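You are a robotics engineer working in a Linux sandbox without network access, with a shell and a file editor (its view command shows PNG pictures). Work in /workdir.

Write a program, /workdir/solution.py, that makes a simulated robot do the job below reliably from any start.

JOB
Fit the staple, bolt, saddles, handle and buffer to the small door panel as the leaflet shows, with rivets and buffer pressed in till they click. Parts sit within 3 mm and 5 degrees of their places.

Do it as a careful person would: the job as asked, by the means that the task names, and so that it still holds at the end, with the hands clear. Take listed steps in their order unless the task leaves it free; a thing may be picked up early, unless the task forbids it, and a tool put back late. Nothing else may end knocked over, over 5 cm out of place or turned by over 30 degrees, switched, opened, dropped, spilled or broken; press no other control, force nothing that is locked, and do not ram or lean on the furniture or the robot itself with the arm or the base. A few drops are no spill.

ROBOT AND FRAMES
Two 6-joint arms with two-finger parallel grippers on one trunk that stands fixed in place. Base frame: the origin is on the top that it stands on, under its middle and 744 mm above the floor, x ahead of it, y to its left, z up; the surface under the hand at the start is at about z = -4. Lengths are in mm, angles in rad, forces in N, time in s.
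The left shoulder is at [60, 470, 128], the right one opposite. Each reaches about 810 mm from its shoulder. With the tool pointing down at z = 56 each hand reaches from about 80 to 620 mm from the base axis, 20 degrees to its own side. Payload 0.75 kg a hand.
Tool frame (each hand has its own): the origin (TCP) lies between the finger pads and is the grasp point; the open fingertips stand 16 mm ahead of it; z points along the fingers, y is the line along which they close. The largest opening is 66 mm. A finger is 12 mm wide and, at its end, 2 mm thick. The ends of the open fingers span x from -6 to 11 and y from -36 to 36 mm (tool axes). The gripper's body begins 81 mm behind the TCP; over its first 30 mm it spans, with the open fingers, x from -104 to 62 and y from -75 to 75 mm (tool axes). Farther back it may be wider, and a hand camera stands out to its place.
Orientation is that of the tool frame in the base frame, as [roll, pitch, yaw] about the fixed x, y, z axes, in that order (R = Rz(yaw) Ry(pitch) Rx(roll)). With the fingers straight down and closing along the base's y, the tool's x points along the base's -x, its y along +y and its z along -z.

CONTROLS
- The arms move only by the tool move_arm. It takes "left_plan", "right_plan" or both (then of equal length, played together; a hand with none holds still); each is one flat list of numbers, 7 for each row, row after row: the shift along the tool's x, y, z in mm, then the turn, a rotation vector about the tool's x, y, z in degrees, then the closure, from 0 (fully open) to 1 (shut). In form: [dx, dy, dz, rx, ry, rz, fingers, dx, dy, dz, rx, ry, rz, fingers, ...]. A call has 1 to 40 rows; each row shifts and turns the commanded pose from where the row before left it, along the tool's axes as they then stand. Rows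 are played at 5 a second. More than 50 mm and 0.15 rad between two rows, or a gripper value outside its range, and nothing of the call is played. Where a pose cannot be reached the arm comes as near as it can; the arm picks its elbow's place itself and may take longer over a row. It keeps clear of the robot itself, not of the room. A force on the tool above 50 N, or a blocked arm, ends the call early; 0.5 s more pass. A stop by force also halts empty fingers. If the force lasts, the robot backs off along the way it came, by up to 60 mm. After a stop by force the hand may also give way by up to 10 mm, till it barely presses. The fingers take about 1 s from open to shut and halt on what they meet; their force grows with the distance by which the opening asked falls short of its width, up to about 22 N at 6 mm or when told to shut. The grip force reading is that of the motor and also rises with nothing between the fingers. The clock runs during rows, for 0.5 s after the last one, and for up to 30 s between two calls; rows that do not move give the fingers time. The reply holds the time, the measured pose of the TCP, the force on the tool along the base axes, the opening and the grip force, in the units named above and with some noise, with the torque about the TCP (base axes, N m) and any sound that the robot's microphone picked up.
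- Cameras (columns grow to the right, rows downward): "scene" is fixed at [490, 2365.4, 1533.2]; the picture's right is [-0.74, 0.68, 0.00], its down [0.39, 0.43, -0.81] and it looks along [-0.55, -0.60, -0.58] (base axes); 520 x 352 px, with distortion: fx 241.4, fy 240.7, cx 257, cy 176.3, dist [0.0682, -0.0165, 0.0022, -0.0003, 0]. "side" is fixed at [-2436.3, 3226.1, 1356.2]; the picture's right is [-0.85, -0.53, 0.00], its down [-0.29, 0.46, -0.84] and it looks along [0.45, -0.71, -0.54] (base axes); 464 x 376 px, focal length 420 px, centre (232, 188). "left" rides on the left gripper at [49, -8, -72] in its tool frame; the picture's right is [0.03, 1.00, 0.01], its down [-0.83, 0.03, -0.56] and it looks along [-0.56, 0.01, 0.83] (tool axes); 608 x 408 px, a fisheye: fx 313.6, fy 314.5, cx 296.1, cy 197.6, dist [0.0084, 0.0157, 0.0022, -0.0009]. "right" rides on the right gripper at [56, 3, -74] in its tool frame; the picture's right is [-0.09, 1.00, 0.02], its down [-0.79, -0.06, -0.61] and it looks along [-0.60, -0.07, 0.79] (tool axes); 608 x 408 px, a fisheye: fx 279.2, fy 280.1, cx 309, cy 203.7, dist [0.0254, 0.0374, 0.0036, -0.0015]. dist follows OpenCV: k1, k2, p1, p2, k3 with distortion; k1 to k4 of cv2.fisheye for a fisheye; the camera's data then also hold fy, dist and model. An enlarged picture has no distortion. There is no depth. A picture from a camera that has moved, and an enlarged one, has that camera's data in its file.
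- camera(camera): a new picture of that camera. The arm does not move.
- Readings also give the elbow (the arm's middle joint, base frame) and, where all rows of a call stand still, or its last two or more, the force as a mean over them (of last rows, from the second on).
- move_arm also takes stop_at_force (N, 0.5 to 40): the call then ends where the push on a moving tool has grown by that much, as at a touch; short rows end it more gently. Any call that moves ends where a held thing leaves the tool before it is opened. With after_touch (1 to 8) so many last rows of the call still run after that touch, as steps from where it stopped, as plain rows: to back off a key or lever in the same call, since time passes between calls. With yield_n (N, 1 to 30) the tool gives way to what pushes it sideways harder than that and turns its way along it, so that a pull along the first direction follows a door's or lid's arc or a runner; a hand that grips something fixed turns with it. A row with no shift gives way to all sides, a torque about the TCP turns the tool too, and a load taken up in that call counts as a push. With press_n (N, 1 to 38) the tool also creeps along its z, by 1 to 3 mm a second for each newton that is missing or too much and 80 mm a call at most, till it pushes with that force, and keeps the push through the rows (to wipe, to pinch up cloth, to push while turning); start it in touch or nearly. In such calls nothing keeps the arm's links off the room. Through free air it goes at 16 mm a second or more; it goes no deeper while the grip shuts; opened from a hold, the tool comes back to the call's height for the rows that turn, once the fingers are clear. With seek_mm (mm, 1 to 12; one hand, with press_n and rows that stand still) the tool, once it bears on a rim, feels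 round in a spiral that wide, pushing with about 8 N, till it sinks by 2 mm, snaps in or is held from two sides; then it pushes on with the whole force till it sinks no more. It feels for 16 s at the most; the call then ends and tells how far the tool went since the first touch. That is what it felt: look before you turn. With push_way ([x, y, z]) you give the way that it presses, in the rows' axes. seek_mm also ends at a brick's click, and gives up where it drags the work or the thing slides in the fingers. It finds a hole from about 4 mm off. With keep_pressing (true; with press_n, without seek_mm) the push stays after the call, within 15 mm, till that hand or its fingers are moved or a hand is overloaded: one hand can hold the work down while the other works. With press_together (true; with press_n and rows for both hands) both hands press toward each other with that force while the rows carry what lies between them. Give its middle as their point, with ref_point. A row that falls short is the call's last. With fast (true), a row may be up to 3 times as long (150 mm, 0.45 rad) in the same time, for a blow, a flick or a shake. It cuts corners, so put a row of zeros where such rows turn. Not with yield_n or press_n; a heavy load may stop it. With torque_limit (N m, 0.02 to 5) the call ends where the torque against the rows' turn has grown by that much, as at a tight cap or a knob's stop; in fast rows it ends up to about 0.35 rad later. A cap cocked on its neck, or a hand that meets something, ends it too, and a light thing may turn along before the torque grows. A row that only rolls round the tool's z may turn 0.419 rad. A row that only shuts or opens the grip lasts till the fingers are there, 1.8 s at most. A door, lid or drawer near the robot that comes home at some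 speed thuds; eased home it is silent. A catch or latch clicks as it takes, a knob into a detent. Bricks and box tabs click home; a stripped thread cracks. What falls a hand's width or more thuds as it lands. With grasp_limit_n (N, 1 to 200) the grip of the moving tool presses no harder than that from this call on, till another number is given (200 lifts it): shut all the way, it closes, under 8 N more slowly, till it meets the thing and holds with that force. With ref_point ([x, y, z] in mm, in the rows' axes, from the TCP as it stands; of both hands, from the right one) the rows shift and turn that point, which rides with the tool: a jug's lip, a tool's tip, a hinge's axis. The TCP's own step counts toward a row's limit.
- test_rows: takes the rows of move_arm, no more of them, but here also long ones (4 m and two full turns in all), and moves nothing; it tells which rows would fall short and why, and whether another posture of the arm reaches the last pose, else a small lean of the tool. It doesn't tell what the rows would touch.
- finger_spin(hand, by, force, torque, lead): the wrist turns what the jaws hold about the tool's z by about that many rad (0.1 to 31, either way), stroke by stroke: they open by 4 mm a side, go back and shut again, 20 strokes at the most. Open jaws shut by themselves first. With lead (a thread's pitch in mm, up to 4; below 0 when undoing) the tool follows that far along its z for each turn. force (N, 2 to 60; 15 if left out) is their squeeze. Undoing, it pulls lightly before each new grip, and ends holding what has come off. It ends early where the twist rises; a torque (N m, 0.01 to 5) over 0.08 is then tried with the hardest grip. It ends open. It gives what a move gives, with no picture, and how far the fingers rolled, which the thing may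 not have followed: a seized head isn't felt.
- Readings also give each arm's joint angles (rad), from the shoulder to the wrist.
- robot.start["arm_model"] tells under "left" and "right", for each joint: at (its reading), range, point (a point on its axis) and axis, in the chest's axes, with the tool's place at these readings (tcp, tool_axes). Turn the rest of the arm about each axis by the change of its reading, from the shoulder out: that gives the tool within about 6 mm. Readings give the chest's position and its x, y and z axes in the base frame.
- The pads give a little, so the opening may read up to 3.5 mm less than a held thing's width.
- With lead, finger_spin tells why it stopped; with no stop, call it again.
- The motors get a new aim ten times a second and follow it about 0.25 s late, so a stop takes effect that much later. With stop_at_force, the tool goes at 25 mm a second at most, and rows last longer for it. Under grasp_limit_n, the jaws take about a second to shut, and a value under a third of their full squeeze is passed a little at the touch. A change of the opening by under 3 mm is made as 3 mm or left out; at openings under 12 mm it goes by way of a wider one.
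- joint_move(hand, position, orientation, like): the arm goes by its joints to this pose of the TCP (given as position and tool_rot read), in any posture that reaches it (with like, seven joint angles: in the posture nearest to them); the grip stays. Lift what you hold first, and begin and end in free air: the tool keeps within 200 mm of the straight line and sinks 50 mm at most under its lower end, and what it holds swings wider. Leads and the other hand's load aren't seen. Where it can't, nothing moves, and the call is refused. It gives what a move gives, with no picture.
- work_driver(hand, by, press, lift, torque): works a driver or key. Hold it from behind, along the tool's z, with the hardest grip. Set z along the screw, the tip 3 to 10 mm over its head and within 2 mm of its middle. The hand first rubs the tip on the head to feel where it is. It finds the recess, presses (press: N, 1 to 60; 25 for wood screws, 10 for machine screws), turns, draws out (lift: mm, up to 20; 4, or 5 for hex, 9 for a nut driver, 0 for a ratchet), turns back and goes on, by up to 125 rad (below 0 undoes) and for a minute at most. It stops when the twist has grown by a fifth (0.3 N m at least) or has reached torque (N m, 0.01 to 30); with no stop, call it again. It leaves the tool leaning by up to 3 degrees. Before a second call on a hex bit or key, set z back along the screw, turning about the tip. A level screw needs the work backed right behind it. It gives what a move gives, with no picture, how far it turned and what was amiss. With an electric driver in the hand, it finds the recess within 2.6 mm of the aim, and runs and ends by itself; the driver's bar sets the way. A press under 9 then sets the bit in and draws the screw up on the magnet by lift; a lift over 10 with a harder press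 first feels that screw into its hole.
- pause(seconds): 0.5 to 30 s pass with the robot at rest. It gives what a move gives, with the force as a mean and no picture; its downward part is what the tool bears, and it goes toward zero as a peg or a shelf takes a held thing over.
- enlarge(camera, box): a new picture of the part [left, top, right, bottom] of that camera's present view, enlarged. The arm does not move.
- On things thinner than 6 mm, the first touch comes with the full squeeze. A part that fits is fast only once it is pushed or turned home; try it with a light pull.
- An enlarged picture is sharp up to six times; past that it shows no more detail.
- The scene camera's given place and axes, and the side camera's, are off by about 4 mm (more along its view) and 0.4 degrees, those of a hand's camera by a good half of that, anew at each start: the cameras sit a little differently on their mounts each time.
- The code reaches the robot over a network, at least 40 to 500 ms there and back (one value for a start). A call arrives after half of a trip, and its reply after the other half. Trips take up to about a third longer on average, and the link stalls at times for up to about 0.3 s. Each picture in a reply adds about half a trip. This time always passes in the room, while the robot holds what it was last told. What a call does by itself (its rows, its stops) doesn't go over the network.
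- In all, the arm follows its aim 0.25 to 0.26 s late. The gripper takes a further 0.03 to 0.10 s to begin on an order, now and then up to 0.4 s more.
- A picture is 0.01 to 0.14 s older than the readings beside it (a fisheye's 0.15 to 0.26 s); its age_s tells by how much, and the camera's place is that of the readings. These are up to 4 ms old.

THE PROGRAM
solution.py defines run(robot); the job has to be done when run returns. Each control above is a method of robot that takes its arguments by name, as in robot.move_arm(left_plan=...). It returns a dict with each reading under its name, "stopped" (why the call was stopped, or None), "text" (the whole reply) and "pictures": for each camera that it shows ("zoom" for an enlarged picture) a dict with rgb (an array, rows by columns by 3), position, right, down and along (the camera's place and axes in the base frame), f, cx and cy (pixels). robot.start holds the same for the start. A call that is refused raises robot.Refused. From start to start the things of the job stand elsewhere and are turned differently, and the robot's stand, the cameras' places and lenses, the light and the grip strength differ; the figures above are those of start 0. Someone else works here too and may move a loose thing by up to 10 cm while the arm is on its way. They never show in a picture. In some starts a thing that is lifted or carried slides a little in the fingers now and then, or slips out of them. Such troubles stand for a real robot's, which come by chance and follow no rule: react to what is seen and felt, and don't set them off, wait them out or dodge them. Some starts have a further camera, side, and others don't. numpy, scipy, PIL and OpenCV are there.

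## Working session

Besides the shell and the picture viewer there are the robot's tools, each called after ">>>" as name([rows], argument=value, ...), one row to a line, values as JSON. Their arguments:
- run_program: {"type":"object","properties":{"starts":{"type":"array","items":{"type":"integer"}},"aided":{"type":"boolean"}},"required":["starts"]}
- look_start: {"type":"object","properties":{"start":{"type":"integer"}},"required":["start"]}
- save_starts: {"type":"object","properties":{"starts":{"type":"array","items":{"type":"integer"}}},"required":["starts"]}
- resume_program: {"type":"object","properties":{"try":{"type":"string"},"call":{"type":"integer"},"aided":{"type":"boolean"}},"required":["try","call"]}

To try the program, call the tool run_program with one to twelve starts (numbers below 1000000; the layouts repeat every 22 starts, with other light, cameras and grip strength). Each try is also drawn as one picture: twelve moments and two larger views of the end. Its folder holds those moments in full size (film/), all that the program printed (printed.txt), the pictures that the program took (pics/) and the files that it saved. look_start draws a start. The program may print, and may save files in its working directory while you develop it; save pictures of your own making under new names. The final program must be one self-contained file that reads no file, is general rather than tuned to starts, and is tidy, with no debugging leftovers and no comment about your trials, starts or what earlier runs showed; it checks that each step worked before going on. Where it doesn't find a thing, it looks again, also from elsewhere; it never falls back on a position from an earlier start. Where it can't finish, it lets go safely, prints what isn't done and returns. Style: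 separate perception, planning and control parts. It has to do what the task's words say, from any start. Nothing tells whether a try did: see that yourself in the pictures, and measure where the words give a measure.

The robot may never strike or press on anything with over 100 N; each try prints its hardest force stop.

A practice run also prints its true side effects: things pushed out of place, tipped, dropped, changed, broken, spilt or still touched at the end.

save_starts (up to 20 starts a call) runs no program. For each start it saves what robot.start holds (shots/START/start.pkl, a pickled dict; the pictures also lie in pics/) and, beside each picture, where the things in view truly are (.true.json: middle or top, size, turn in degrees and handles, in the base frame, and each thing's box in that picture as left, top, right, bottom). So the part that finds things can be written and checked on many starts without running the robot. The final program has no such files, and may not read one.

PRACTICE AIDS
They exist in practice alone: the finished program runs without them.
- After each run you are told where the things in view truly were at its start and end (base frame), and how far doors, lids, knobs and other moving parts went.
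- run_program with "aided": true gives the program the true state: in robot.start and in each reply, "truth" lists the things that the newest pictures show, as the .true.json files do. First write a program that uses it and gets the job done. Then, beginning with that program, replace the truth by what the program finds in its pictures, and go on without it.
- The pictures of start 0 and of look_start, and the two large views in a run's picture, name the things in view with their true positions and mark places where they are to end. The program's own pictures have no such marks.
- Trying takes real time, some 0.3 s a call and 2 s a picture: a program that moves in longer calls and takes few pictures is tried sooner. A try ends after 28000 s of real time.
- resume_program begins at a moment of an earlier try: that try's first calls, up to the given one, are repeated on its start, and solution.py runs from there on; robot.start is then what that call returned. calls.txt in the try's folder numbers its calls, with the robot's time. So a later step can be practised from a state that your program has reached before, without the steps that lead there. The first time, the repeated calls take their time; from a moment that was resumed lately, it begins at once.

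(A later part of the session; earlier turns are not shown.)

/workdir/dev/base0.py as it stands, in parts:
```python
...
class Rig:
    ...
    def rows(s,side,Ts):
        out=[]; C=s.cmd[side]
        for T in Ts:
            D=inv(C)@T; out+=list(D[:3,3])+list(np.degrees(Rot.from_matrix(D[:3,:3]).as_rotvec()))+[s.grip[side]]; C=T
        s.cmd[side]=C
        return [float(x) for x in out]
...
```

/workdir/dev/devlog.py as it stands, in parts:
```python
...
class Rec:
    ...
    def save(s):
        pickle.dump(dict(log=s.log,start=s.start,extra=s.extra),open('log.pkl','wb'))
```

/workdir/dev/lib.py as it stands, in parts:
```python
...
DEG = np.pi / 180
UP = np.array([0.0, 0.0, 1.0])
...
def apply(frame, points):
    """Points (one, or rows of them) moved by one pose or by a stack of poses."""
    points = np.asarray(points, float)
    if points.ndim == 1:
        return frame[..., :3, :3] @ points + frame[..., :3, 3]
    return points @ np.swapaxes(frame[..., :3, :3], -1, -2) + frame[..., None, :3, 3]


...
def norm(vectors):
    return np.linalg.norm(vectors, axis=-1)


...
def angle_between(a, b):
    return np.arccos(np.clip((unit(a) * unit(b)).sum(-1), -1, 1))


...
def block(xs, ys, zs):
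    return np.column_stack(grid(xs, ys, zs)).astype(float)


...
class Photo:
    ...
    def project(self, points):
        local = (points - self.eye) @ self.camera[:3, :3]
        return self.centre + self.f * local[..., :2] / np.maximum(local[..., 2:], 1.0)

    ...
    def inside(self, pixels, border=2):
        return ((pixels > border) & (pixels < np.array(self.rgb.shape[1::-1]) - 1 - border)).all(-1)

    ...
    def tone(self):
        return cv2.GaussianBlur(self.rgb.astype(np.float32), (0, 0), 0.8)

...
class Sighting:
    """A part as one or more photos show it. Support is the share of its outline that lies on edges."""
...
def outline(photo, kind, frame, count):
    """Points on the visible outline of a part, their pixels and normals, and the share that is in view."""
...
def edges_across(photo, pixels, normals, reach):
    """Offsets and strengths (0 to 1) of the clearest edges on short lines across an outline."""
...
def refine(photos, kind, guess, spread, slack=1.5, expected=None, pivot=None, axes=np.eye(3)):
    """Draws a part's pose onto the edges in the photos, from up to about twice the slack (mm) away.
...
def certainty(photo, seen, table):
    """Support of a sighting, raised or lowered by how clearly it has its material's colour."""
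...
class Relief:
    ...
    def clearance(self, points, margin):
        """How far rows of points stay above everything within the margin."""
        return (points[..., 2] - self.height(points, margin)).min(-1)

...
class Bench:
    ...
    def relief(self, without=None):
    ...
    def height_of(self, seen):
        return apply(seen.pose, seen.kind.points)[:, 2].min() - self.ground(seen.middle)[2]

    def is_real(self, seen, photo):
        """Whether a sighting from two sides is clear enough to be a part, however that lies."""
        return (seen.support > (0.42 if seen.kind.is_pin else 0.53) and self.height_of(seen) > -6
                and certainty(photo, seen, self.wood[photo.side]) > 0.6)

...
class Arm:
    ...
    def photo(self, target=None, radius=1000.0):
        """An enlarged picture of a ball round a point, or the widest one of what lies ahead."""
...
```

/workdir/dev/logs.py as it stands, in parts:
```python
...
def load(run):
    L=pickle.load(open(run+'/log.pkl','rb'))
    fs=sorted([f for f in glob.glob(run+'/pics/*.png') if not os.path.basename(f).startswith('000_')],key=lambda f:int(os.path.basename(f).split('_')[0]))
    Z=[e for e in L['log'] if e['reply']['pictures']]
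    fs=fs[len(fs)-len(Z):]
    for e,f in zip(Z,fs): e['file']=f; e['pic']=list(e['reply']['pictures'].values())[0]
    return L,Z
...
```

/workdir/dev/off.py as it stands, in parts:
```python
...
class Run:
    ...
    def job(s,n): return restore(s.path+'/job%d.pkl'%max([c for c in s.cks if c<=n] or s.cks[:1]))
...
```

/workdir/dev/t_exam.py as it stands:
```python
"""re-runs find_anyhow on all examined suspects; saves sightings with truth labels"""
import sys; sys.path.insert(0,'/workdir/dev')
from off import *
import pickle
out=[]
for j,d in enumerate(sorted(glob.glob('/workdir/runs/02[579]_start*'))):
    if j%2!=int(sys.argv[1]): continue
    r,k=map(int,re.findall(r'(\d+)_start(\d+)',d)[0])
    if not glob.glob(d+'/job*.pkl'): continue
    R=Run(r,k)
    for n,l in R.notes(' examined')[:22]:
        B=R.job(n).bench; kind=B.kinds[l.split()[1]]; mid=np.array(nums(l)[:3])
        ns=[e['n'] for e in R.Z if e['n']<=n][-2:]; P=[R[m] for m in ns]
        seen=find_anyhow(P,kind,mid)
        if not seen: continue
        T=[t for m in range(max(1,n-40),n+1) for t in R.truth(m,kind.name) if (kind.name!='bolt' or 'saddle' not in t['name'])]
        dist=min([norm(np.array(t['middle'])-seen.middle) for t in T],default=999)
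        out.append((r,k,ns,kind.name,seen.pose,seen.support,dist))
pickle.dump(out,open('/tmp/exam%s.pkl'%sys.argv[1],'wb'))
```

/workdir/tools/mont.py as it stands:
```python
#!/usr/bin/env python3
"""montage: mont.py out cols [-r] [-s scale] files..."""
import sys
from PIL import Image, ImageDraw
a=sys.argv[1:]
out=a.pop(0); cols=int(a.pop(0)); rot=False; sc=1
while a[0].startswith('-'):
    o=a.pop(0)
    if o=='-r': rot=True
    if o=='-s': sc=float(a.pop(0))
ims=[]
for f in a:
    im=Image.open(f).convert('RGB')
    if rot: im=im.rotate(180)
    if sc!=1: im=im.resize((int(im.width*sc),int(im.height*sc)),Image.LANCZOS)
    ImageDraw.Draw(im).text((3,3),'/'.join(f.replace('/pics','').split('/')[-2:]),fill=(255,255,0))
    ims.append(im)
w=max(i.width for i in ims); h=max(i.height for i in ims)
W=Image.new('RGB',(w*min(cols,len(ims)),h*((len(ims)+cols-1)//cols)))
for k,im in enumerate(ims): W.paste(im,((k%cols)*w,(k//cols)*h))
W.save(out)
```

```bash
cd /workdir/dev && sed -i "s/t\['middle'\]/t['centre']/" t_exam.py; export OMP_NUM_THREADS=1; time (python3 t_exam.py 0 & python3 t_exam.py 1; wait)
cat > t_exam2.py <<'EOF'
import sys; sys.path.insert(0,'/workdir/dev')
from off import *
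from lib import outline,edges_across
import pickle,scipy.linalg
E=sum((pickle.load(open('/tmp/exam%d.pkl'%i,'rb')) for i in (0,1)),[]); last=None; rows=[]
for r,k,ns,name,T,sup,dist in E:
    if (r,k)!=last: R=Run(r,k); last=(r,k)
    B=R.job(ns[0]).bench; kind=B.kinds[name]; P=[R[m] for m in ns]; seen=Sighting(kind,T,sup,1); weak=[]
    for p in P:
        s=refine([p],kind,T,(1,1,1,.01,.01,.01),0.7)
        pts,pix,nor,_=outline(p,kind,s.pose,160)
        if len(pts)<12: weak.append(0); continue
        off,st=edges_across(p,pix,nor,4); w=(st*np.exp(-.5*(off/.9)**2)).max(1)
        weak.append(scipy.linalg.eigvalsh((nor.T*w)@nor,nor.T@nor)[0])
    cl=B.relief().clearance(apply(T,kind.points),1); cl10=B.relief().clearance(apply(T,kind.probes),4)
    rows.append((kind.is_pin,dist<9,round(np.mean(weak),2),r,k,ns[1],name,round(sup,2),round(certainty(P[0],seen,B.wood[P[0].side]),2),'h',round(B.height_of(seen)),'cl',round(cl),round(cl10),'tilt',round(angle_between(T[:3,2],UP)/DEG),'d',round(dist),'REAL'*bool(B.is_real(seen,P[0]))))
for x in sorted(rows):
    if x[1] or x[-1]: print(*x)
print(len(rows))
EOF
python3 t_exam2.py
```

```text
False False 0.07 29 52 323 staple 0.59 0.84 h -3 cl -3 -4 tilt 91 d 534 REAL
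False False 0.08 29 52 172 staple 0.59 0.84 h -3 cl -3 -3 tilt 91 d 534 REAL
False False 0.13 29 52 133 staple 0.59 0.72 h 25 cl -30 -28 tilt 128 d 558 REAL
False False 0.13 29 52 309 staple 0.6 0.85 h 8 cl -23 -23 tilt 93 d 579 REAL
False False 0.18 29 52 123 staple 0.66 0.74 h 1 cl 1 0 tilt 97 d 536 REAL
False False 0.2 29 52 204 staple 0.55 0.8 h 7 cl -25 -25 tilt 91 d 549 REAL
False False 0.2 29 52 287 staple 0.57 0.7 h 1 cl -30 -30 tilt 92 d 501 REAL
False False 0.3 29 52 156 staple 0.62 0.73 h 7 cl -1 -16 tilt 86 d 594 REAL
False False 0.52 25 30 89 bolt 0.62 0.87 h 2 cl -62 -68 tilt 7 d 9 REAL
False False 0.81 27 45 65 saddle 0.82 1.01 h 0 cl 0 0 tilt 1 d 9 REAL
False True 0.34 29 46 84 saddle 0.51 0.76 h -8 cl -8 -8 tilt 100 d 5 
False True 0.35 29 46 96 saddle 0.5 0.75 h -12 cl -12 -12 tilt 100 d 7 
False True 0.53 25 27 74 bolt 0.6 0.85 h 4 cl -120 -126 tilt 4 d 5 REAL
False True 0.54 29 44 57 bolt 0.6 0.85 h 1 cl 1 0 tilt 16 d 4 REAL
False True 0.55 27 27 69 bolt 0.62 0.87 h 4 cl -120 -126 tilt 4 d 5 REAL
False True 0.56 29 49 70 bolt 0.64 0.89 h 2 cl -119 -125 tilt 4 d 5 REAL
False True 0.57 25 11 57 bolt 0.63 0.88 h 0 cl -54 -59 tilt 3 d 5 REAL
False True 0.58 27 7 65 bolt 0.66 0.91 h 1 cl -70 -76 tilt 3 d 4 REAL
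False True 0.59 25 7 80 bolt 0.67 0.92 h 0 cl -70 -77 tilt 3 d 4 REAL
False True 0.61 25 0 61 bolt 0.67 0.92 h 4 cl 4 3 tilt 13 d 5 REAL
False True 0.61 27 0 61 bolt 0.66 0.91 h 1 cl 1 0 tilt 15 d 5 REAL
False True 0.63 27 22 65 bolt 0.68 0.93 h 1 cl 1 0 tilt 14 d 4 REAL
False True 0.63 29 52 88 bolt 0.68 0.93 h 1 cl -60 -66 tilt 10 d 8 REAL
False True 0.64 27 33 64 bolt 0.69 0.94 h 1 cl -53 -59 tilt 3 d 5 REAL
False True 0.64 29 67 81 bolt 0.68 0.93 h -4 cl -4 -4 tilt 6 d 3 REAL
False True 0.65 25 31 65 bolt 0.68 0.93 h 0 cl 0 0 tilt 3 d 6 REAL
False True 0.65 27 29 63 bolt 0.71 0.96 h 0 cl -71 -77 tilt 4 d 3 REAL
False True 0.65 27 31 62 bolt 0.68 0.93 h 1 cl 1 0 tilt 3 d 6 REAL
False True 0.66 25 10 67 bolt 0.71 0.96 h 0 cl -61 -79 tilt 2 d 5 REAL
False True 0.68 27 32 99 bolt 0.73 0.98 h 0 cl -61 -80 tilt 2 d 5 REAL
False True 0.68 27 45 70 bolt 0.72 0.97 h -3 cl -3 -3 tilt 5 d 4 REAL
False True 0.68 29 51 63 bolt 0.72 0.97 h 0 cl -71 -77 tilt 3 d 4 REAL
False True 0.7 25 10 71 handle 0.72 0.97 h -1 cl -1 -1 tilt 0 d 5 REAL
False True 0.71 29 53 62 bolt 0.74 0.99 h 0 cl 0 0 tilt 4 d 6 REAL
False True 0.72 27 45 60 handle 0.74 0.99 h 0 cl -93 -99 tilt 0 d 4 REAL
False True 0.73 29 54 61 bolt 0.74 0.99 h 0 cl -61 -80 tilt 2 d 4 REAL
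False True 0.74 25 23 56 bolt 0.76 1.01 h -2 cl -2 -3 tilt 5 d 5 REAL
False True 0.82 25 10 62 saddle 0.83 1.04 h 1 cl -76 -76 tilt 0 d 2 REAL
False True 0.84 27 32 62 saddle 0.85 1.1 h 1 cl -70 -76 tilt 0 d 3 REAL
False True 0.86 27 27 100 staple 0.87 1.12 h 0 cl 0 -10 tilt 0 d 5 REAL
True False 0.56 29 67 65 rivet 0.62 0.87 h -1 cl -1 -3 tilt 78 d 10 REAL
True False 0.64 25 27 571 rivet 0.65 0.9 h 0 cl -8 -8 tilt 169 d 14 REAL
True False 0.64 25 27 664 rivet 0.66 0.91 h 0 cl -7 -8 tilt 171 d 14 REAL
True False 0.65 25 27 636 rivet 0.67 0.92 h 1 cl -6 -6 tilt 177 d 15 REAL
True False 0.74 25 31 70 rivet 0.76 1.01 h 1 cl 1 -1 tilt 79 d 10 REAL
True False 0.76 27 31 67 rivet 0.78 1.03 h 1 cl 1 -1 tilt 79 d 9 REAL
True True 0.33 29 55 106 rivet 0.34 0.59 h 0 cl 0 -2 tilt 80 d 6 
True True 0.35 29 55 66 rivet 0.38 0.63 h 0 cl 0 -1 tilt 79 d 6 
True True 0.36 29 54 82 rivet 0.41 0.66 h -1 cl -1 -1 tilt 84 d 1 
True True 0.37 29 47 94 rivet 0.41 0.66 h 0 cl 0 -1 tilt 79 d 4 
True True 0.38 25 26 78 rivet 0.45 0.7 h -1 cl -1 -1 tilt 81 d 1 REAL
True True 0.38 29 47 98 rivet 0.41 0.66 h -1 cl -1 -2 tilt 78 d 5 
True True 0.4 29 47 136 rivet 0.43 0.68 h -1 cl -1 -1 tilt 79 d 5 REAL
True True 0.4 29 47 253 rivet 0.43 0.68 h -1 cl -1 -1 tilt 78 d 5 REAL
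True True 0.41 29 47 132 rivet 0.43 0.68 h 0 cl 0 -2 tilt 79 d 4 REAL
True True 0.41 29 47 249 rivet 0.42 0.67 h 0 cl 0 -1 tilt 79 d 5 REAL
True True 0.41 29 47 478 rivet 0.43 0.68 h -1 cl -1 -2 tilt 80 d 4 REAL
True True 0.42 29 47 106 rivet 0.45 0.7 h -1 cl -70 -75 tilt 75 d 3 REAL
True True 0.42 29 47 110 rivet 0.44 0.69 h -1 cl -42 -47 tilt 78 d 3 REAL
True True 0.43 29 47 90 rivet 0.48 0.73 h 0 cl 0 -1 tilt 78 d 4 REAL
True True 0.44 25 10 76 rivet 0.52 0.77 h 1 cl 1 0 tilt 81 d 2 REAL
True True 0.44 25 27 83 rivet 0.55 0.8 h 1 cl 1 0 tilt 80 d 5 REAL
True True 0.44 25 27 319 rivet 0.54 0.79 h 0 cl 0 -2 tilt 79 d 6 REAL
True True 0.46 29 44 78 rivet 0.48 0.73 h 0 cl -57 -63 tilt 78 d 5 REAL
True True 0.47 25 2 79 rivet 0.49 0.74 h 0 cl 0 -1 tilt 79 d 2 REAL
True True 0.47 25 26 82 rivet 0.52 0.77 h 0 cl 0 -1 tilt 79 d 2 REAL
True True 0.48 25 7 85 buffer 0.57 0.82 h 1 cl 1 -1 tilt 90 d 5 REAL
True True 0.48 25 26 90 rivet 0.52 0.77 h 0 cl 0 -2 tilt 80 d 1 REAL
True True 0.48 27 7 77 buffer 0.57 0.82 h 2 cl 2 -2 tilt 89 d 5 REAL
True True 0.49 29 47 102 rivet 0.5 0.75 h 0 cl 0 -1 tilt 79 d 4 REAL
True True 0.49 29 54 70 rivet 0.51 0.76 h 0 cl 0 -2 tilt 80 d 2 REAL
True True 0.5 27 31 406 rivet 0.64 0.89 h 0 cl 0 -9 tilt 79 d 9 REAL
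True True 0.5 29 44 74 rivet 0.56 0.81 h 0 cl 0 -1 tilt 81 d 4 REAL
True True 0.5 29 54 78 rivet 0.59 0.84 h 0 cl 0 -1 tilt 79 d 2 REAL
True True 0.51 25 10 84 rivet 0.54 0.79 h 0 cl 0 0 tilt 79 d 1 REAL
True True 0.51 25 10 101 rivet 0.62 0.87 h 1 cl 1 1 tilt 79 d 2 REAL
True True 0.51 27 27 74 rivet 0.58 0.83 h 1 cl -8 -14 tilt 78 d 5 REAL
True True 0.51 27 45 75 rivet 0.54 0.79 h -1 cl -61 -66 tilt 79 d 5 REAL
True True 0.52 25 6 66 rivet 0.57 0.82 h 0 cl 0 -1 tilt 76 d 5 REAL
True True 0.52 25 26 94 rivet 0.53 0.78 h 0 cl 0 -1 tilt 79 d 1 REAL
True True 0.52 25 27 79 rivet 0.58 0.83 h 0 cl -9 -15 tilt 78 d 5 REAL
True True 0.52 27 25 101 rivet 0.59 0.84 h 0 cl 0 0 tilt 79 d 4 REAL
True True 0.52 29 48 65 rivet 0.54 0.79 h 0 cl 0 -2 tilt 80 d 3 REAL
True True 0.52 29 54 66 rivet 0.54 0.79 h 0 cl 0 -2 tilt 79 d 1 REAL
True True 0.52 29 54 86 rivet 0.53 0.78 h 0 cl 0 -1 tilt 79 d 1 REAL
True True 0.53 25 2 75 buffer 0.6 0.85 h 1 cl -7 -15 tilt 90 d 2 REAL
True True 0.53 25 26 70 rivet 0.56 0.81 h 0 cl 0 -7 tilt 80 d 1 REAL
True True 0.53 27 27 78 rivet 0.6 0.85 h 1 cl 1 -1 tilt 78 d 5 REAL
True True 0.53 27 29 83 buffer 0.61 0.86 h 0 cl 0 -1 tilt 90 d 4 REAL
True True 0.53 29 50 67 buffer 0.6 0.85 h 0 cl 0 -4 tilt 90 d 4 REAL
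True True 0.54 25 26 86 rivet 0.58 0.83 h 0 cl 0 -2 tilt 79 d 2 REAL
True True 0.54 27 0 66 rivet 0.65 0.9 h 1 cl 1 -1 tilt 83 d 4 REAL
True True 0.54 27 29 68 rivet 0.58 0.83 h 0 cl 0 -2 tilt 79 d 3 REAL
True True 0.55 25 10 88 rivet 0.56 0.81 h 1 cl 1 0 tilt 78 d 2 REAL
True True 0.55 25 26 74 buffer 0.58 0.83 h 0 cl -65 -71 tilt 90 d 3 REAL
True True 0.55 27 27 82 rivet 0.61 0.86 h 1 cl -103 -109 tilt 80 d 5 REAL
True True 0.55 27 32 74 rivet 0.62 0.87 h -1 cl -1 -2 tilt 80 d 1 REAL
True True 0.55 29 55 71 rivet 0.56 0.81 h 0 cl -75 -78 tilt 79 d 7 REAL
True True 0.56 29 54 563 buffer 0.58 0.83 h 0 cl 0 -3 tilt 90 d 2 REAL
True True 0.56 29 67 53 rivet 0.62 0.87 h 0 cl 0 -2 tilt 79 d 5 REAL
True True 0.57 25 10 92 rivet 0.64 0.89 h 0 cl 0 -2 tilt 79 d 1 REAL
True True 0.57 25 31 74 rivet 0.6 0.85 h 1 cl -39 -48 tilt 78 d 9 REAL
True True 0.57 27 29 72 rivet 0.63 0.88 h 0 cl 0 0 tilt 77 d 4 REAL
True True 0.57 27 45 140 rivet 0.61 0.86 h 0 cl 0 -1 tilt 79 d 6 REAL
True True 0.57 29 44 66 rivet 0.61 0.86 h 0 cl 0 -1 tilt 78 d 5 REAL
True True 0.57 29 48 61 rivet 0.6 0.85 h 0 cl 0 -1 tilt 79 d 1 REAL
True True 0.58 29 44 62 rivet 0.59 0.84 h 0 cl -7 -10 tilt 79 d 5 REAL
True True 0.58 29 46 54 rivet 0.65 0.9 h 0 cl -64 -69 tilt 79 d 1 REAL
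True True 0.58 29 50 71 rivet 0.61 0.86 h -1 cl -1 -2 tilt 79 d 5 REAL
True True 0.58 29 51 68 rivet 0.6 0.85 h 0 cl 0 -2 tilt 79 d 3 REAL
True True 0.59 27 28 72 rivet 0.63 0.88 h -1 cl -1 -1 tilt 78 d 5 REAL
True True 0.59 27 32 70 rivet 0.61 0.86 h 0 cl 0 -1 tilt 78 d 2 REAL
True True 0.59 29 48 57 rivet 0.62 0.87 h 1 cl 1 0 tilt 79 d 3 REAL
True True 0.59 29 50 157 rivet 0.63 0.88 h 0 cl 0 -1 tilt 79 d 5 REAL
True True 0.6 25 27 87 rivet 0.66 0.91 h 1 cl -103 -108 tilt 79 d 5 REAL
True True 0.61 27 24 63 rivet 0.64 0.89 h -1 cl -1 -1 tilt 80 d 2 REAL
True True 0.61 27 32 78 rivet 0.63 0.88 h 1 cl 1 0 tilt 78 d 2 REAL
True True 0.61 29 50 79 rivet 0.65 0.9 h 0 cl 0 -2 tilt 78 d 5 REAL
True True 0.62 27 32 82 rivet 0.67 0.92 h 1 cl 1 -1 tilt 79 d 2 REAL
True True 0.62 29 50 566 rivet 0.65 0.9 h -1 cl -1 -2 tilt 79 d 6 REAL
True True 0.64 25 0 66 rivet 0.71 0.96 h 0 cl 0 0 tilt 79 d 4 REAL
True True 0.64 25 23 60 rivet 0.71 0.96 h 0 cl -59 -69 tilt 79 d 5 REAL
True True 0.65 27 27 162 rivet 0.67 0.92 h 1 cl 1 0 tilt 172 d 6 REAL
True True 0.65 29 50 75 rivet 0.66 0.91 h -1 cl -1 -1 tilt 78 d 5 REAL
True True 0.66 25 27 583 rivet 0.67 0.92 h -13 cl -21 -21 tilt 3 d 6 
True True 0.66 25 31 387 rivet 0.68 0.93 h 0 cl 0 -1 tilt 77 d 5 REAL
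True True 0.66 27 7 70 rivet 0.71 0.96 h 1 cl 1 -1 tilt 79 d 4 REAL
True True 0.66 27 29 76 rivet 0.7 0.95 h 0 cl 0 -1 tilt 79 d 4 REAL
True True 0.66 29 54 74 rivet 0.67 0.92 h 0 cl 0 0 tilt 79 d 2 REAL
True True 0.67 29 44 70 rivet 0.68 0.93 h -1 cl -1 -1 tilt 79 d 4 REAL
True True 0.68 25 6 70 rivet 0.7 0.95 h 1 cl 1 0 tilt 78 d 5 REAL
True True 0.68 25 10 80 rivet 0.69 0.94 h 0 cl 0 -1 tilt 79 d 1 REAL
True True 0.72 27 32 66 rivet 0.73 0.98 h 1 cl 1 0 tilt 79 d 1 REAL
True True 0.75 29 51 72 rivet 0.77 1.02 h 1 cl 1 0 tilt 79 d 4 REAL
True True 0.77 25 31 301 rivet 0.79 1.04 h 0 cl -7 -10 tilt 78 d 8 REAL
True True 0.78 27 0 73 rivet 0.79 1.04 h -1 cl -1 -2 tilt 79 d 4 REAL
True True 0.82 25 0 73 rivet 0.83 1.08 h 0 cl 0 0 tilt 79 d 4 REAL
190
real	4m54.262s
user	7m54.765s
sys	0m0.529s
```

```bash
cd /workdir && grep -B3 -A8 "SETBACK" runs/029_start47/notes.txt | cut -c1-160; ls runs/029_start47/v00[89]* runs/029_start47/v012* runs/029_start55/v0066* runs/029_start55/v0106* runs/029_start46/v008[04]* runs/029_start46/v031[0-3]* runs/029_start54/v0082*
```

```text
[227]  seated staple [ 0.26 -0.09 -0.19  0.4   0.19  0.45] 0.52 0.58 0.69
[227] checkpoint  wall 501
[227] move rivet 2 right True 2.8 [ 303.28 -390.33   -2.39] grip 6 to [244.41 -94.34  28.69] leeway 0
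[229] SETBACK the rivet is no longer where it was
[229] checkpoint upset wall 507
[232] overview 0 right ['rivet']
[233]  suspect rivet [ 319.4  -518.45   -2.48] 0.59 ('rivet', (0.45), (1.0), False_)
[234]  suspect rivet [ 447.51 -190.57   -2.43] 0.59 ('rivet', (0.45), (0.2), False_)
[235]  suspect rivet [ 446.8  -330.86    3.74] 0.54 None
[236]  suspect rivet [ 422.05 -376.51    3.73] 0.53 None
[237]  suspect rivet [ 216.61 -367.98   -2.47] 0.5 None
[238]  suspect rivet [ 425.81 -381.12   -2.44] 0.49 None
--
[462]  seated saddle [ 0.36 -0.16 -0.26  0.19 -0.09  0.02] 0.53 0.52 0.77
[462] checkpoint  wall 870
[462] move rivet 8 right True 5.3 [ 310.27 -347.01   -2.4 ] grip 6 to [ 311.34 -126.28   28.69] leeway 0
[464] SETBACK the rivet is no longer where it was
[464] checkpoint upset wall 876
[467] overview 0 right ['rivet']
[468]  suspect rivet [ 308.45 -126.77   25.46] 0.58 None
[469]  suspect rivet [ 285.33 -161.78   25.4 ] 0.55 None
[470]  suspect rivet [ 310.38 -346.52   -2.47] 0.53 ('rivet', (0.49), (1.0), False_)
[471]  suspect rivet [254.79 -84.41  25.43] 0.53 ('rivet', (0.3), (1.0), False_)
[472]  suspect rivet [ 156.89 -153.82   -2.5 ] 0.52 None
[473]  suspect rivet [ 228.25 -243.34   -2.46] 0.5 None
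runs/029_start46/v0080_study.jpg
runs/029_start46/v0084_exam0.jpg
runs/029_start46/v0084_exam1.jpg
runs/029_start46/v0310_pick.jpg
runs/029_start47/v0080_study.jpg
runs/029_start47/v0081_study.jpg
runs/029_start47/v0085_study.jpg
runs/029_start47/v0090_exam0.jpg
runs/029_start47/v0090_exam1.jpg
runs/029_start47/v0094_exam0.jpg
runs/029_start47/v0094_exam1.jpg
runs/029_start47/v0098_exam0.jpg
runs/029_start47/v0098_exam1.jpg
runs/029_start47/v0121_study.jpg
runs/029_start47/v0126_study.jpg
runs/029_start47/v0127_study.jpg
runs/029_start54/v0082_exam0.jpg
runs/029_start54/v0082_exam1.jpg
runs/029_start55/v0066_exam0.jpg
runs/029_start55/v0066_exam1.jpg
runs/029_start55/v0106_exam0.jpg
runs/029_start55/v0106_exam1.jpg
```

```bash
cd /workdir/runs && python3 ../tools/mont.py /tmp/o.png 4 -s 0.7 029_start47/v0229_pick.jpg 029_start47/v0464_pick.jpg 029_start47/v0094_exam0.jpg 029_start55/v0066_exam0.jpg 029_start55/v0106_exam1.jpg 029_start54/v0082_exam0.jpg 029_start46/v0084_exam0.jpg 029_start46/v0084_exam1.jpg
```

```text
(no output)
```

View /tmp/o.png

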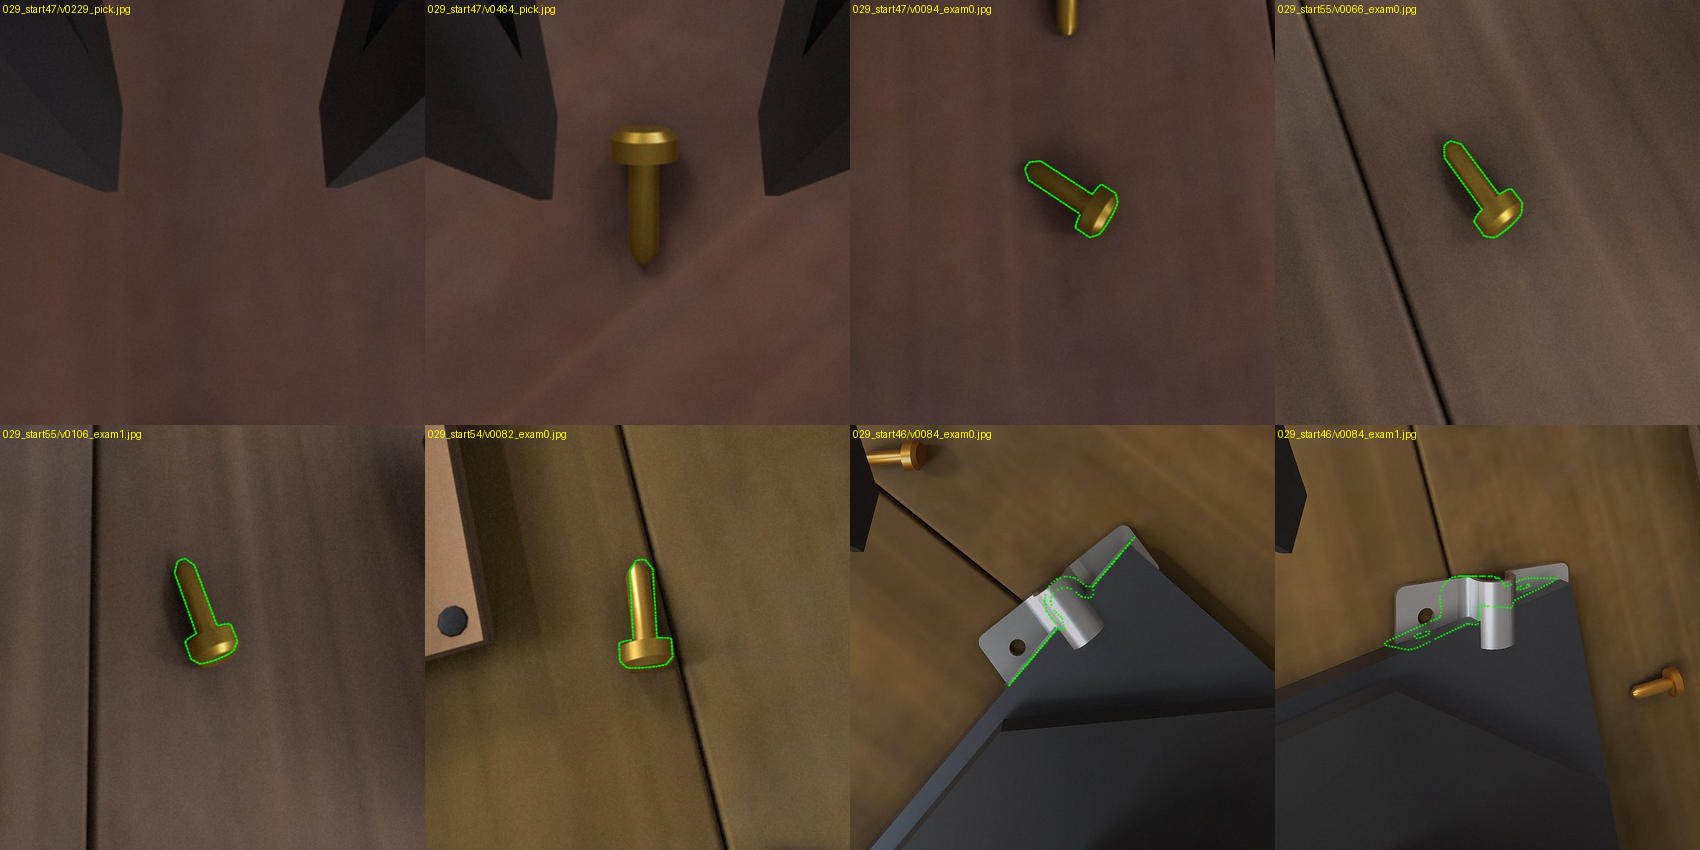

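```bash
cd /workdir/dev && sed -i 's/    if x\[1\] or x\[-1\]: print/    if not x[1] and not x[-1]: print/' t_exam2.py && OMP_NUM_THREADS=1 python3 t_exam2.py; cd ..; echo; grep -h "pick moved" runs/02[579]_start*/notes.txt | awk '{print $(NF-2)}' | sort -n | head -30 | tr '\n' ' '; echo; grep -h " held " runs/02[79]_start*/notes.txt | grep -v left | awk '{print $(NF-1)}' | sort -n | head -30 | tr '\n' ' '
```

```text
False False 0.07 29 52 267 staple 0.5 -0.15 h -27 cl -27 -28 tilt 96 d 324 
False False 0.07 29 52 283 staple 0.48 -0.13 h -19 cl -19 -19 tilt 85 d 904 
False False 0.08 29 46 265 saddle 0.47 0.72 h -20 cl -31 -31 tilt 116 d 124 
False False 0.08 29 52 249 staple 0.49 0.74 h -25 cl -25 -26 tilt 92 d 279 
False False 0.08 29 52 272 staple 0.58 0.21 h -23 cl -77 -85 tilt 83 d 74 
False False 0.09 29 52 193 staple 0.51 0.65 h 25 cl 26 24 tilt 97 d 430 
False False 0.09 29 52 197 staple 0.6 0.01 h -2 cl -2 -2 tilt 95 d 693 
False False 0.1 27 25 274 saddle 0.35 -0.13 h -7 cl -17 -17 tilt 100 d 267 
False False 0.11 29 46 296 saddle 0.41 0.41 h -3 cl -11 -17 tilt 86 d 352 
False False 0.11 29 52 242 staple 0.5 0.59 h 39 cl 39 39 tilt 92 d 375 
False False 0.13 27 25 278 saddle 0.47 0.69 h 2 cl -29 -35 tilt 93 d 188 
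False False 0.14 29 46 286 saddle 0.45 0.5 h -22 cl -50 -50 tilt 98 d 180 
False False 0.16 27 25 298 saddle 0.5 0.72 h -3 cl -35 -40 tilt 94 d 178 
False False 0.16 29 52 256 staple 0.51 0.53 h -29 cl -28 -29 tilt 92 d 272 
False False 0.18 29 46 258 saddle 0.52 0.77 h -37 cl -44 -45 tilt 97 d 80 
False False 0.18 29 52 305 staple 0.5 0.75 h 4 cl -28 -29 tilt 95 d 548 
False False 0.19 27 25 308 saddle 0.52 -0.0 h 26 cl -14 -14 tilt 82 d 150 
False False 0.2 29 52 220 staple 0.58 0.09 h 3 cl -28 -30 tilt 97 d 497 
False False 0.2 29 52 227 staple 0.53 -0.1 h 4 cl -27 -28 tilt 94 d 542 
False False 0.21 29 52 149 staple 0.59 0.09 h 4 cl -28 -29 tilt 97 d 497 
False False 0.22 29 46 304 saddle 0.43 -0.25 h -21 cl -52 -53 tilt 93 d 345 
False False 0.23 27 25 315 saddle 0.49 0.74 h -46 cl -59 -59 tilt 90 d 54 
False False 0.24 29 52 236 staple 0.48 0.73 h -17 cl -33 -34 tilt 114 d 666 
False False 0.27 27 25 290 saddle 0.39 0.64 h -12 cl -12 -12 tilt 174 d 138 
False False 0.27 29 46 300 saddle 0.46 0.52 h -44 cl -62 -62 tilt 82 d 305 
False False 0.3 29 46 279 saddle 0.49 0.74 h -2 cl -39 -40 tilt 79 d 178 
False False 0.36 29 46 275 saddle 0.63 0.68 h -9 cl -17 -31 tilt 97 d 190 
False False 0.4 27 25 322 saddle 0.43 0.68 h -2 cl -9 -9 tilt 5 d 138 
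True False 0.13 29 47 177 rivet 0.28 0.47 h 4 cl -112 -118 tilt 84 d 97 
True False 0.14 29 53 67 rivet 0.27 -0.28 h -3 cl -3 -3 tilt 83 d 168 
True False 0.16 29 50 112 rivet 0.27 -0.06 h 8 cl 8 7 tilt 92 d 45 
True False 0.2 25 27 698 rivet 0.34 0.52 h 10 cl -4 -10 tilt 96 d 122 
True False 0.2 27 31 71 rivet 0.34 -0.01 h 1 cl 1 -1 tilt 91 d 38 
True False 0.21 25 27 567 rivet 0.25 0.47 h 2 cl -15 -19 tilt 103 d 88 
True False 0.21 25 27 603 rivet 0.23 0.48 h 0 cl -9 -9 tilt 178 d 291 
True False 0.22 25 27 669 rivet 0.25 0.5 h -2 cl -10 -10 tilt 179 d 289 
True False 0.22 29 47 170 rivet 0.31 0.56 h 15 cl -100 -106 tilt 83 d 98 
True False 0.23 29 47 245 rivet 0.26 0.51 h 3 cl -19 -27 tilt 95 d 72 
True False 0.24 25 27 646 rivet 0.26 -0.08 h -5 cl -27 -29 tilt 69 d 215 
True False 0.25 25 27 655 rivet 0.28 0.53 h -4 cl -13 -14 tilt 72 d 183 
True False 0.26 25 27 525 rivet 0.29 0.51 h 1 cl -7 -10 tilt 115 d 297 
True False 0.26 25 27 651 rivet 0.3 0.55 h -3 cl -12 -13 tilt 71 d 205 
True False 0.26 25 27 659 rivet 0.28 0.52 h 1 cl -7 -9 tilt 115 d 298 
True False 0.27 25 27 540 rivet 0.32 0.57 h -3 cl -11 -12 tilt 69 d 205 
True False 0.27 25 27 550 rivet 0.3 -0.12 h -2 cl -11 -13 tilt 101 d 174 
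True False 0.27 29 49 86 rivet 0.33 0.45 h -4 cl -36 -42 tilt 77 d 365 
True False 0.27 29 50 83 rivet 0.32 0.52 h 7 cl 7 6 tilt 103 d 50 
True False 0.28 25 27 536 rivet 0.32 0.51 h 2 cl -17 -21 tilt 91 d 216 
True False 0.28 25 27 641 rivet 0.31 0.56 h 1 cl -18 -23 tilt 94 d 216 
True False 0.29 29 50 88 rivet 0.31 0.42 h 0 cl 0 -2 tilt 116 d 544 
True False 0.29 29 50 108 rivet 0.3 0.55 h -2 cl -2 -2 tilt 174 d 34 
True False 0.31 29 49 74 rivet 0.36 0.61 h -4 cl -37 -44 tilt 68 d 265 
True False 0.35 27 33 69 rivet 0.41 -0.26 h -2 cl -2 -3 tilt 156 d 271 
190

0.41 0.41 0.43 0.46 0.46 0.47 0.47 0.47 0.47 0.48 0.48 0.48 0.48 0.48 0.48 0.49 0.49 0.49 0.49 0.49 0.5 0.5 0.51 0.51 0.51 0.51 0.51 0.51 0.51 0.51 
0.34 0.35 0.35 0.36 0.36 0.36 0.38 0.4 0.41 0.42 0.42 0.43 0.46 0.46 0.46 0.46 0.47 0.47 0.47 0.47 0.47 0.48 0.48 0.48 0.48 0.48 0.48 0.49 0.49 0.49 
```

```bash
cd /workdir/dev && cat > /tmp/a.py <<'EOF'
import sys; sys.path.insert(0,'/workdir/dev')
from off import *
from lib import outline
import pickle,scipy.linalg
E=sum((pickle.load(open('/tmp/exam%d.pkl'%i,'rb')) for i in (0,1)),[]); last=None; D=[]
for r,k,ns,name,T,sup,dist in E:
    if name not in('rivet','buffer') and sup>0.66: continue
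    if name in('rivet','buffer') and sup>0.55: continue
    if (r,k)!=last: R=Run(r,k); last=(r,k)
    B=R.job(ns[0]).bench; D.append((k,ns[1],B.kinds[name],[R[m] for m in ns],T,dist<16))
def make(ks,sig,g4,gamma=1):
    def edges_across(photo, pixels, normals, reach):
        steps = np.arange(-reach - 4, reach + 5)
        lines = (pixels[:, None] + normals[:, None] * steps[:, None]).astype(np.float32)
        along = (normals[:, None, ::-1] * [1, -1]).astype(np.float32)
        tones = sum(cv2.remap(photo.t2, lines + k * along, None, cv2.INTER_LINEAR, borderMode=cv2.BORDER_REPLICATE) for k in ks) / len(ks)
        jump = norm(tones[:, 4:-2] - tones[:, 2:-4] - (tones[:, 6:] - tones[:, :-6]) / 3)
        before, here, after = jump[:, :-2], jump[:, 1:-1], jump[:, 2:]
        peaks = here * ((here > before) & (here >= after))
        offsets = steps[4:-4] + (peaks > 0) * 0.5 * (before - after) / np.minimum(before + after - 2 * here, -1e-6)
        best = np.argsort(-peaks, 1)[:, :4]
        peaks, offsets = np.take_along_axis(peaks, best, 1), np.take_along_axis(offsets, best, 1)
        return offsets, peaks ** 2 / (peaks ** 2 + (g4 * photo.g2) ** 2 + 0.1 * peaks[:, :1] ** 2)
    lib.edges_across=edges_across; out={}
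    for k,n,kind,P,T,true in D:
        for p in P:
            p.t2=cv2.GaussianBlur(p.rgb.astype(np.float32),(0,0),sig)
            if gamma!=1: p.t2=100/gamma*(p.t2/100+.05)**gamma
            m=len(ks); tone=sum(p.t2[2*j:600-2*m+2*j:8] for j in range(m))/m
            p.g2=0.1+np.median(norm(tone[:, 4:-2] - tone[:, 2:-4] - (tone[:, 6:] - tone[:, :-6]) / 3))
        s=np.mean([refine([p],kind,T,(1,1,1,.01,.01,.01),0.7).support for p in P])
        out.setdefault((kind.is_pin,true),[]).append(round(float(s),2))
    print(ks,sig,g4,gamma,'grain',round(D[-1][3][0].g2,2))
    for key in sorted(out): print('  ',key,sorted(out[key])[:9] if key[1] else sorted(out[key])[-9:])
make((-2,0,2),.8,4); make((-4,-2,0,2,4),.8,4); make((-6,-4,-2,0,2,4,6),.8,4); make((-4,-2,0,2,4),1.2,4); make((-2,0,2),.8,2.5); make((-4,-2,0,2,4),.8,4,.5)
EOF
OMP_NUM_THREADS=1 python3 /tmp/a.py
```

```text
(-2, 0, 2) 0.8 4 1 grain 1.54
   (False, np.False_) [0.58, 0.59, 0.59, 0.59, 0.59, 0.6, 0.6, 0.62, 0.63]
   (False, np.True_) [0.5, 0.5, 0.6, 0.6, 0.62, 0.62, 0.63, 0.64, 0.66]
   (True, np.False_) [0.31, 0.32, 0.32, 0.32, 0.33, 0.33, 0.34, 0.36, 0.4]
   (True, np.True_) [0.34, 0.38, 0.41, 0.41, 0.41, 0.42, 0.43, 0.43, 0.43]
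(-4, -2, 0, 2, 4) 0.8 4 1 grain 1.25
   (False, np.False_) [0.59, 0.59, 0.6, 0.6, 0.6, 0.6, 0.6, 0.63, 0.64]
   (False, np.True_) [0.49, 0.52, 0.61, 0.63, 0.63, 0.63, 0.63, 0.64, 0.67]
   (True, np.False_) [0.31, 0.32, 0.32, 0.32, 0.32, 0.33, 0.33, 0.34, 0.42]
   (True, np.True_) [0.39, 0.41, 0.44, 0.44, 0.46, 0.47, 0.47, 0.47, 0.48]
(-6, -4, -2, 0, 2, 4, 6) 0.8 4 1 grain 1.09
   (False, np.False_) [0.59, 0.6, 0.6, 0.6, 0.6, 0.61, 0.61, 0.63, 0.64]
   (False, np.True_) [0.51, 0.52, 0.61, 0.62, 0.63, 0.64, 0.64, 0.64, 0.67]
   (True, np.False_) [0.31, 0.31, 0.32, 0.33, 0.33, 0.33, 0.33, 0.34, 0.41]
   (True, np.True_) [0.42, 0.44, 0.45, 0.47, 0.48, 0.49, 0.49, 0.5, 0.5]
(-4, -2, 0, 2, 4) 1.2 4 1 grain 0.74
   (False, np.False_) [0.59, 0.59, 0.6, 0.6, 0.6, 0.6, 0.62, 0.63, 0.64]
   (False, np.True_) [0.51, 0.52, 0.6, 0.62, 0.62, 0.62, 0.64, 0.64, 0.69]
   (True, np.False_) [0.31, 0.31, 0.32, 0.33, 0.33, 0.33, 0.33, 0.35, 0.41]
   (True, np.True_) [0.44, 0.45, 0.48, 0.49, 0.49, 0.49, 0.5, 0.5, 0.5]
(-2, 0, 2) 0.8 2.5 1 grain 1.54
   (False, np.False_) [0.6, 0.62, 0.63, 0.63, 0.63, 0.63, 0.64, 0.65, 0.65]
   (False, np.True_) [0.54, 0.55, 0.62, 0.64, 0.64, 0.65, 0.65, 0.66, 0.68]
   (True, np.False_) [0.36, 0.37, 0.37, 0.38, 0.38, 0.38, 0.39, 0.39, 0.44]
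   (True, np.True_) [0.47, 0.48, 0.51, 0.53, 0.53, 0.53, 0.54, 0.54, 0.54]
(-4, -2, 0, 2, 4) 0.8 4 0.5 grain 1.45
   (False, np.False_) [0.59, 0.6, 0.6, 0.6, 0.6, 0.61, 0.61, 0.62, 0.63]
   (False, np.True_) [0.48, 0.51, 0.62, 0.63, 0.65, 0.65, 0.66, 0.66, 0.69]
   (True, np.False_) [0.31, 0.31, 0.32, 0.32, 0.34, 0.34, 0.36, 0.36, 0.41]
   (True, np.True_) [0.46, 0.47, 0.49, 0.5, 0.53, 0.53, 0.55, 0.55, 0.55]
```

```bash
cd /workdir/dev && cat > /tmp/a.py <<'EOF'
import sys; sys.path.insert(0,'/workdir/dev')
from off import *
from PIL import Image
ims=[]
for k,ns in ((46,(82,84,79)),(52,(95,71,63))):
    R=Run(29,k); B=R.job(84).bench; print(B.shoulders,B.level)
    for n in ns:
        p=R[n]; im=p.rgb.copy()
        for s in B.shoulders:
            c=block((-100,100),(-100,100),0)[[0,1,3,2,0]]+s*[1,1,0]
            pts=np.vstack([np.linspace(a,b,60) for a,b in zip(c,c[1:])])
            for u in p.project(pts):
                if p.inside(u): cv2.circle(im,tuple(u.round().astype(int)),1,(0,255,0),-1)
        ims.append(im)
Image.fromarray(np.vstack([np.hstack(ims[:3]),np.hstack(ims[3:])])).resize((1368,912)).save('/tmp/o.png')
EOF
OMP_NUM_THREADS=1 python3 /tmp/a.py
```

```text
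[[  60. -470.  128.]
 [  60.  470.  128.]] -8.383851872369842
[[  60. -470.  128.]
 [  60.  470.  128.]] -1.3685135420050756
```

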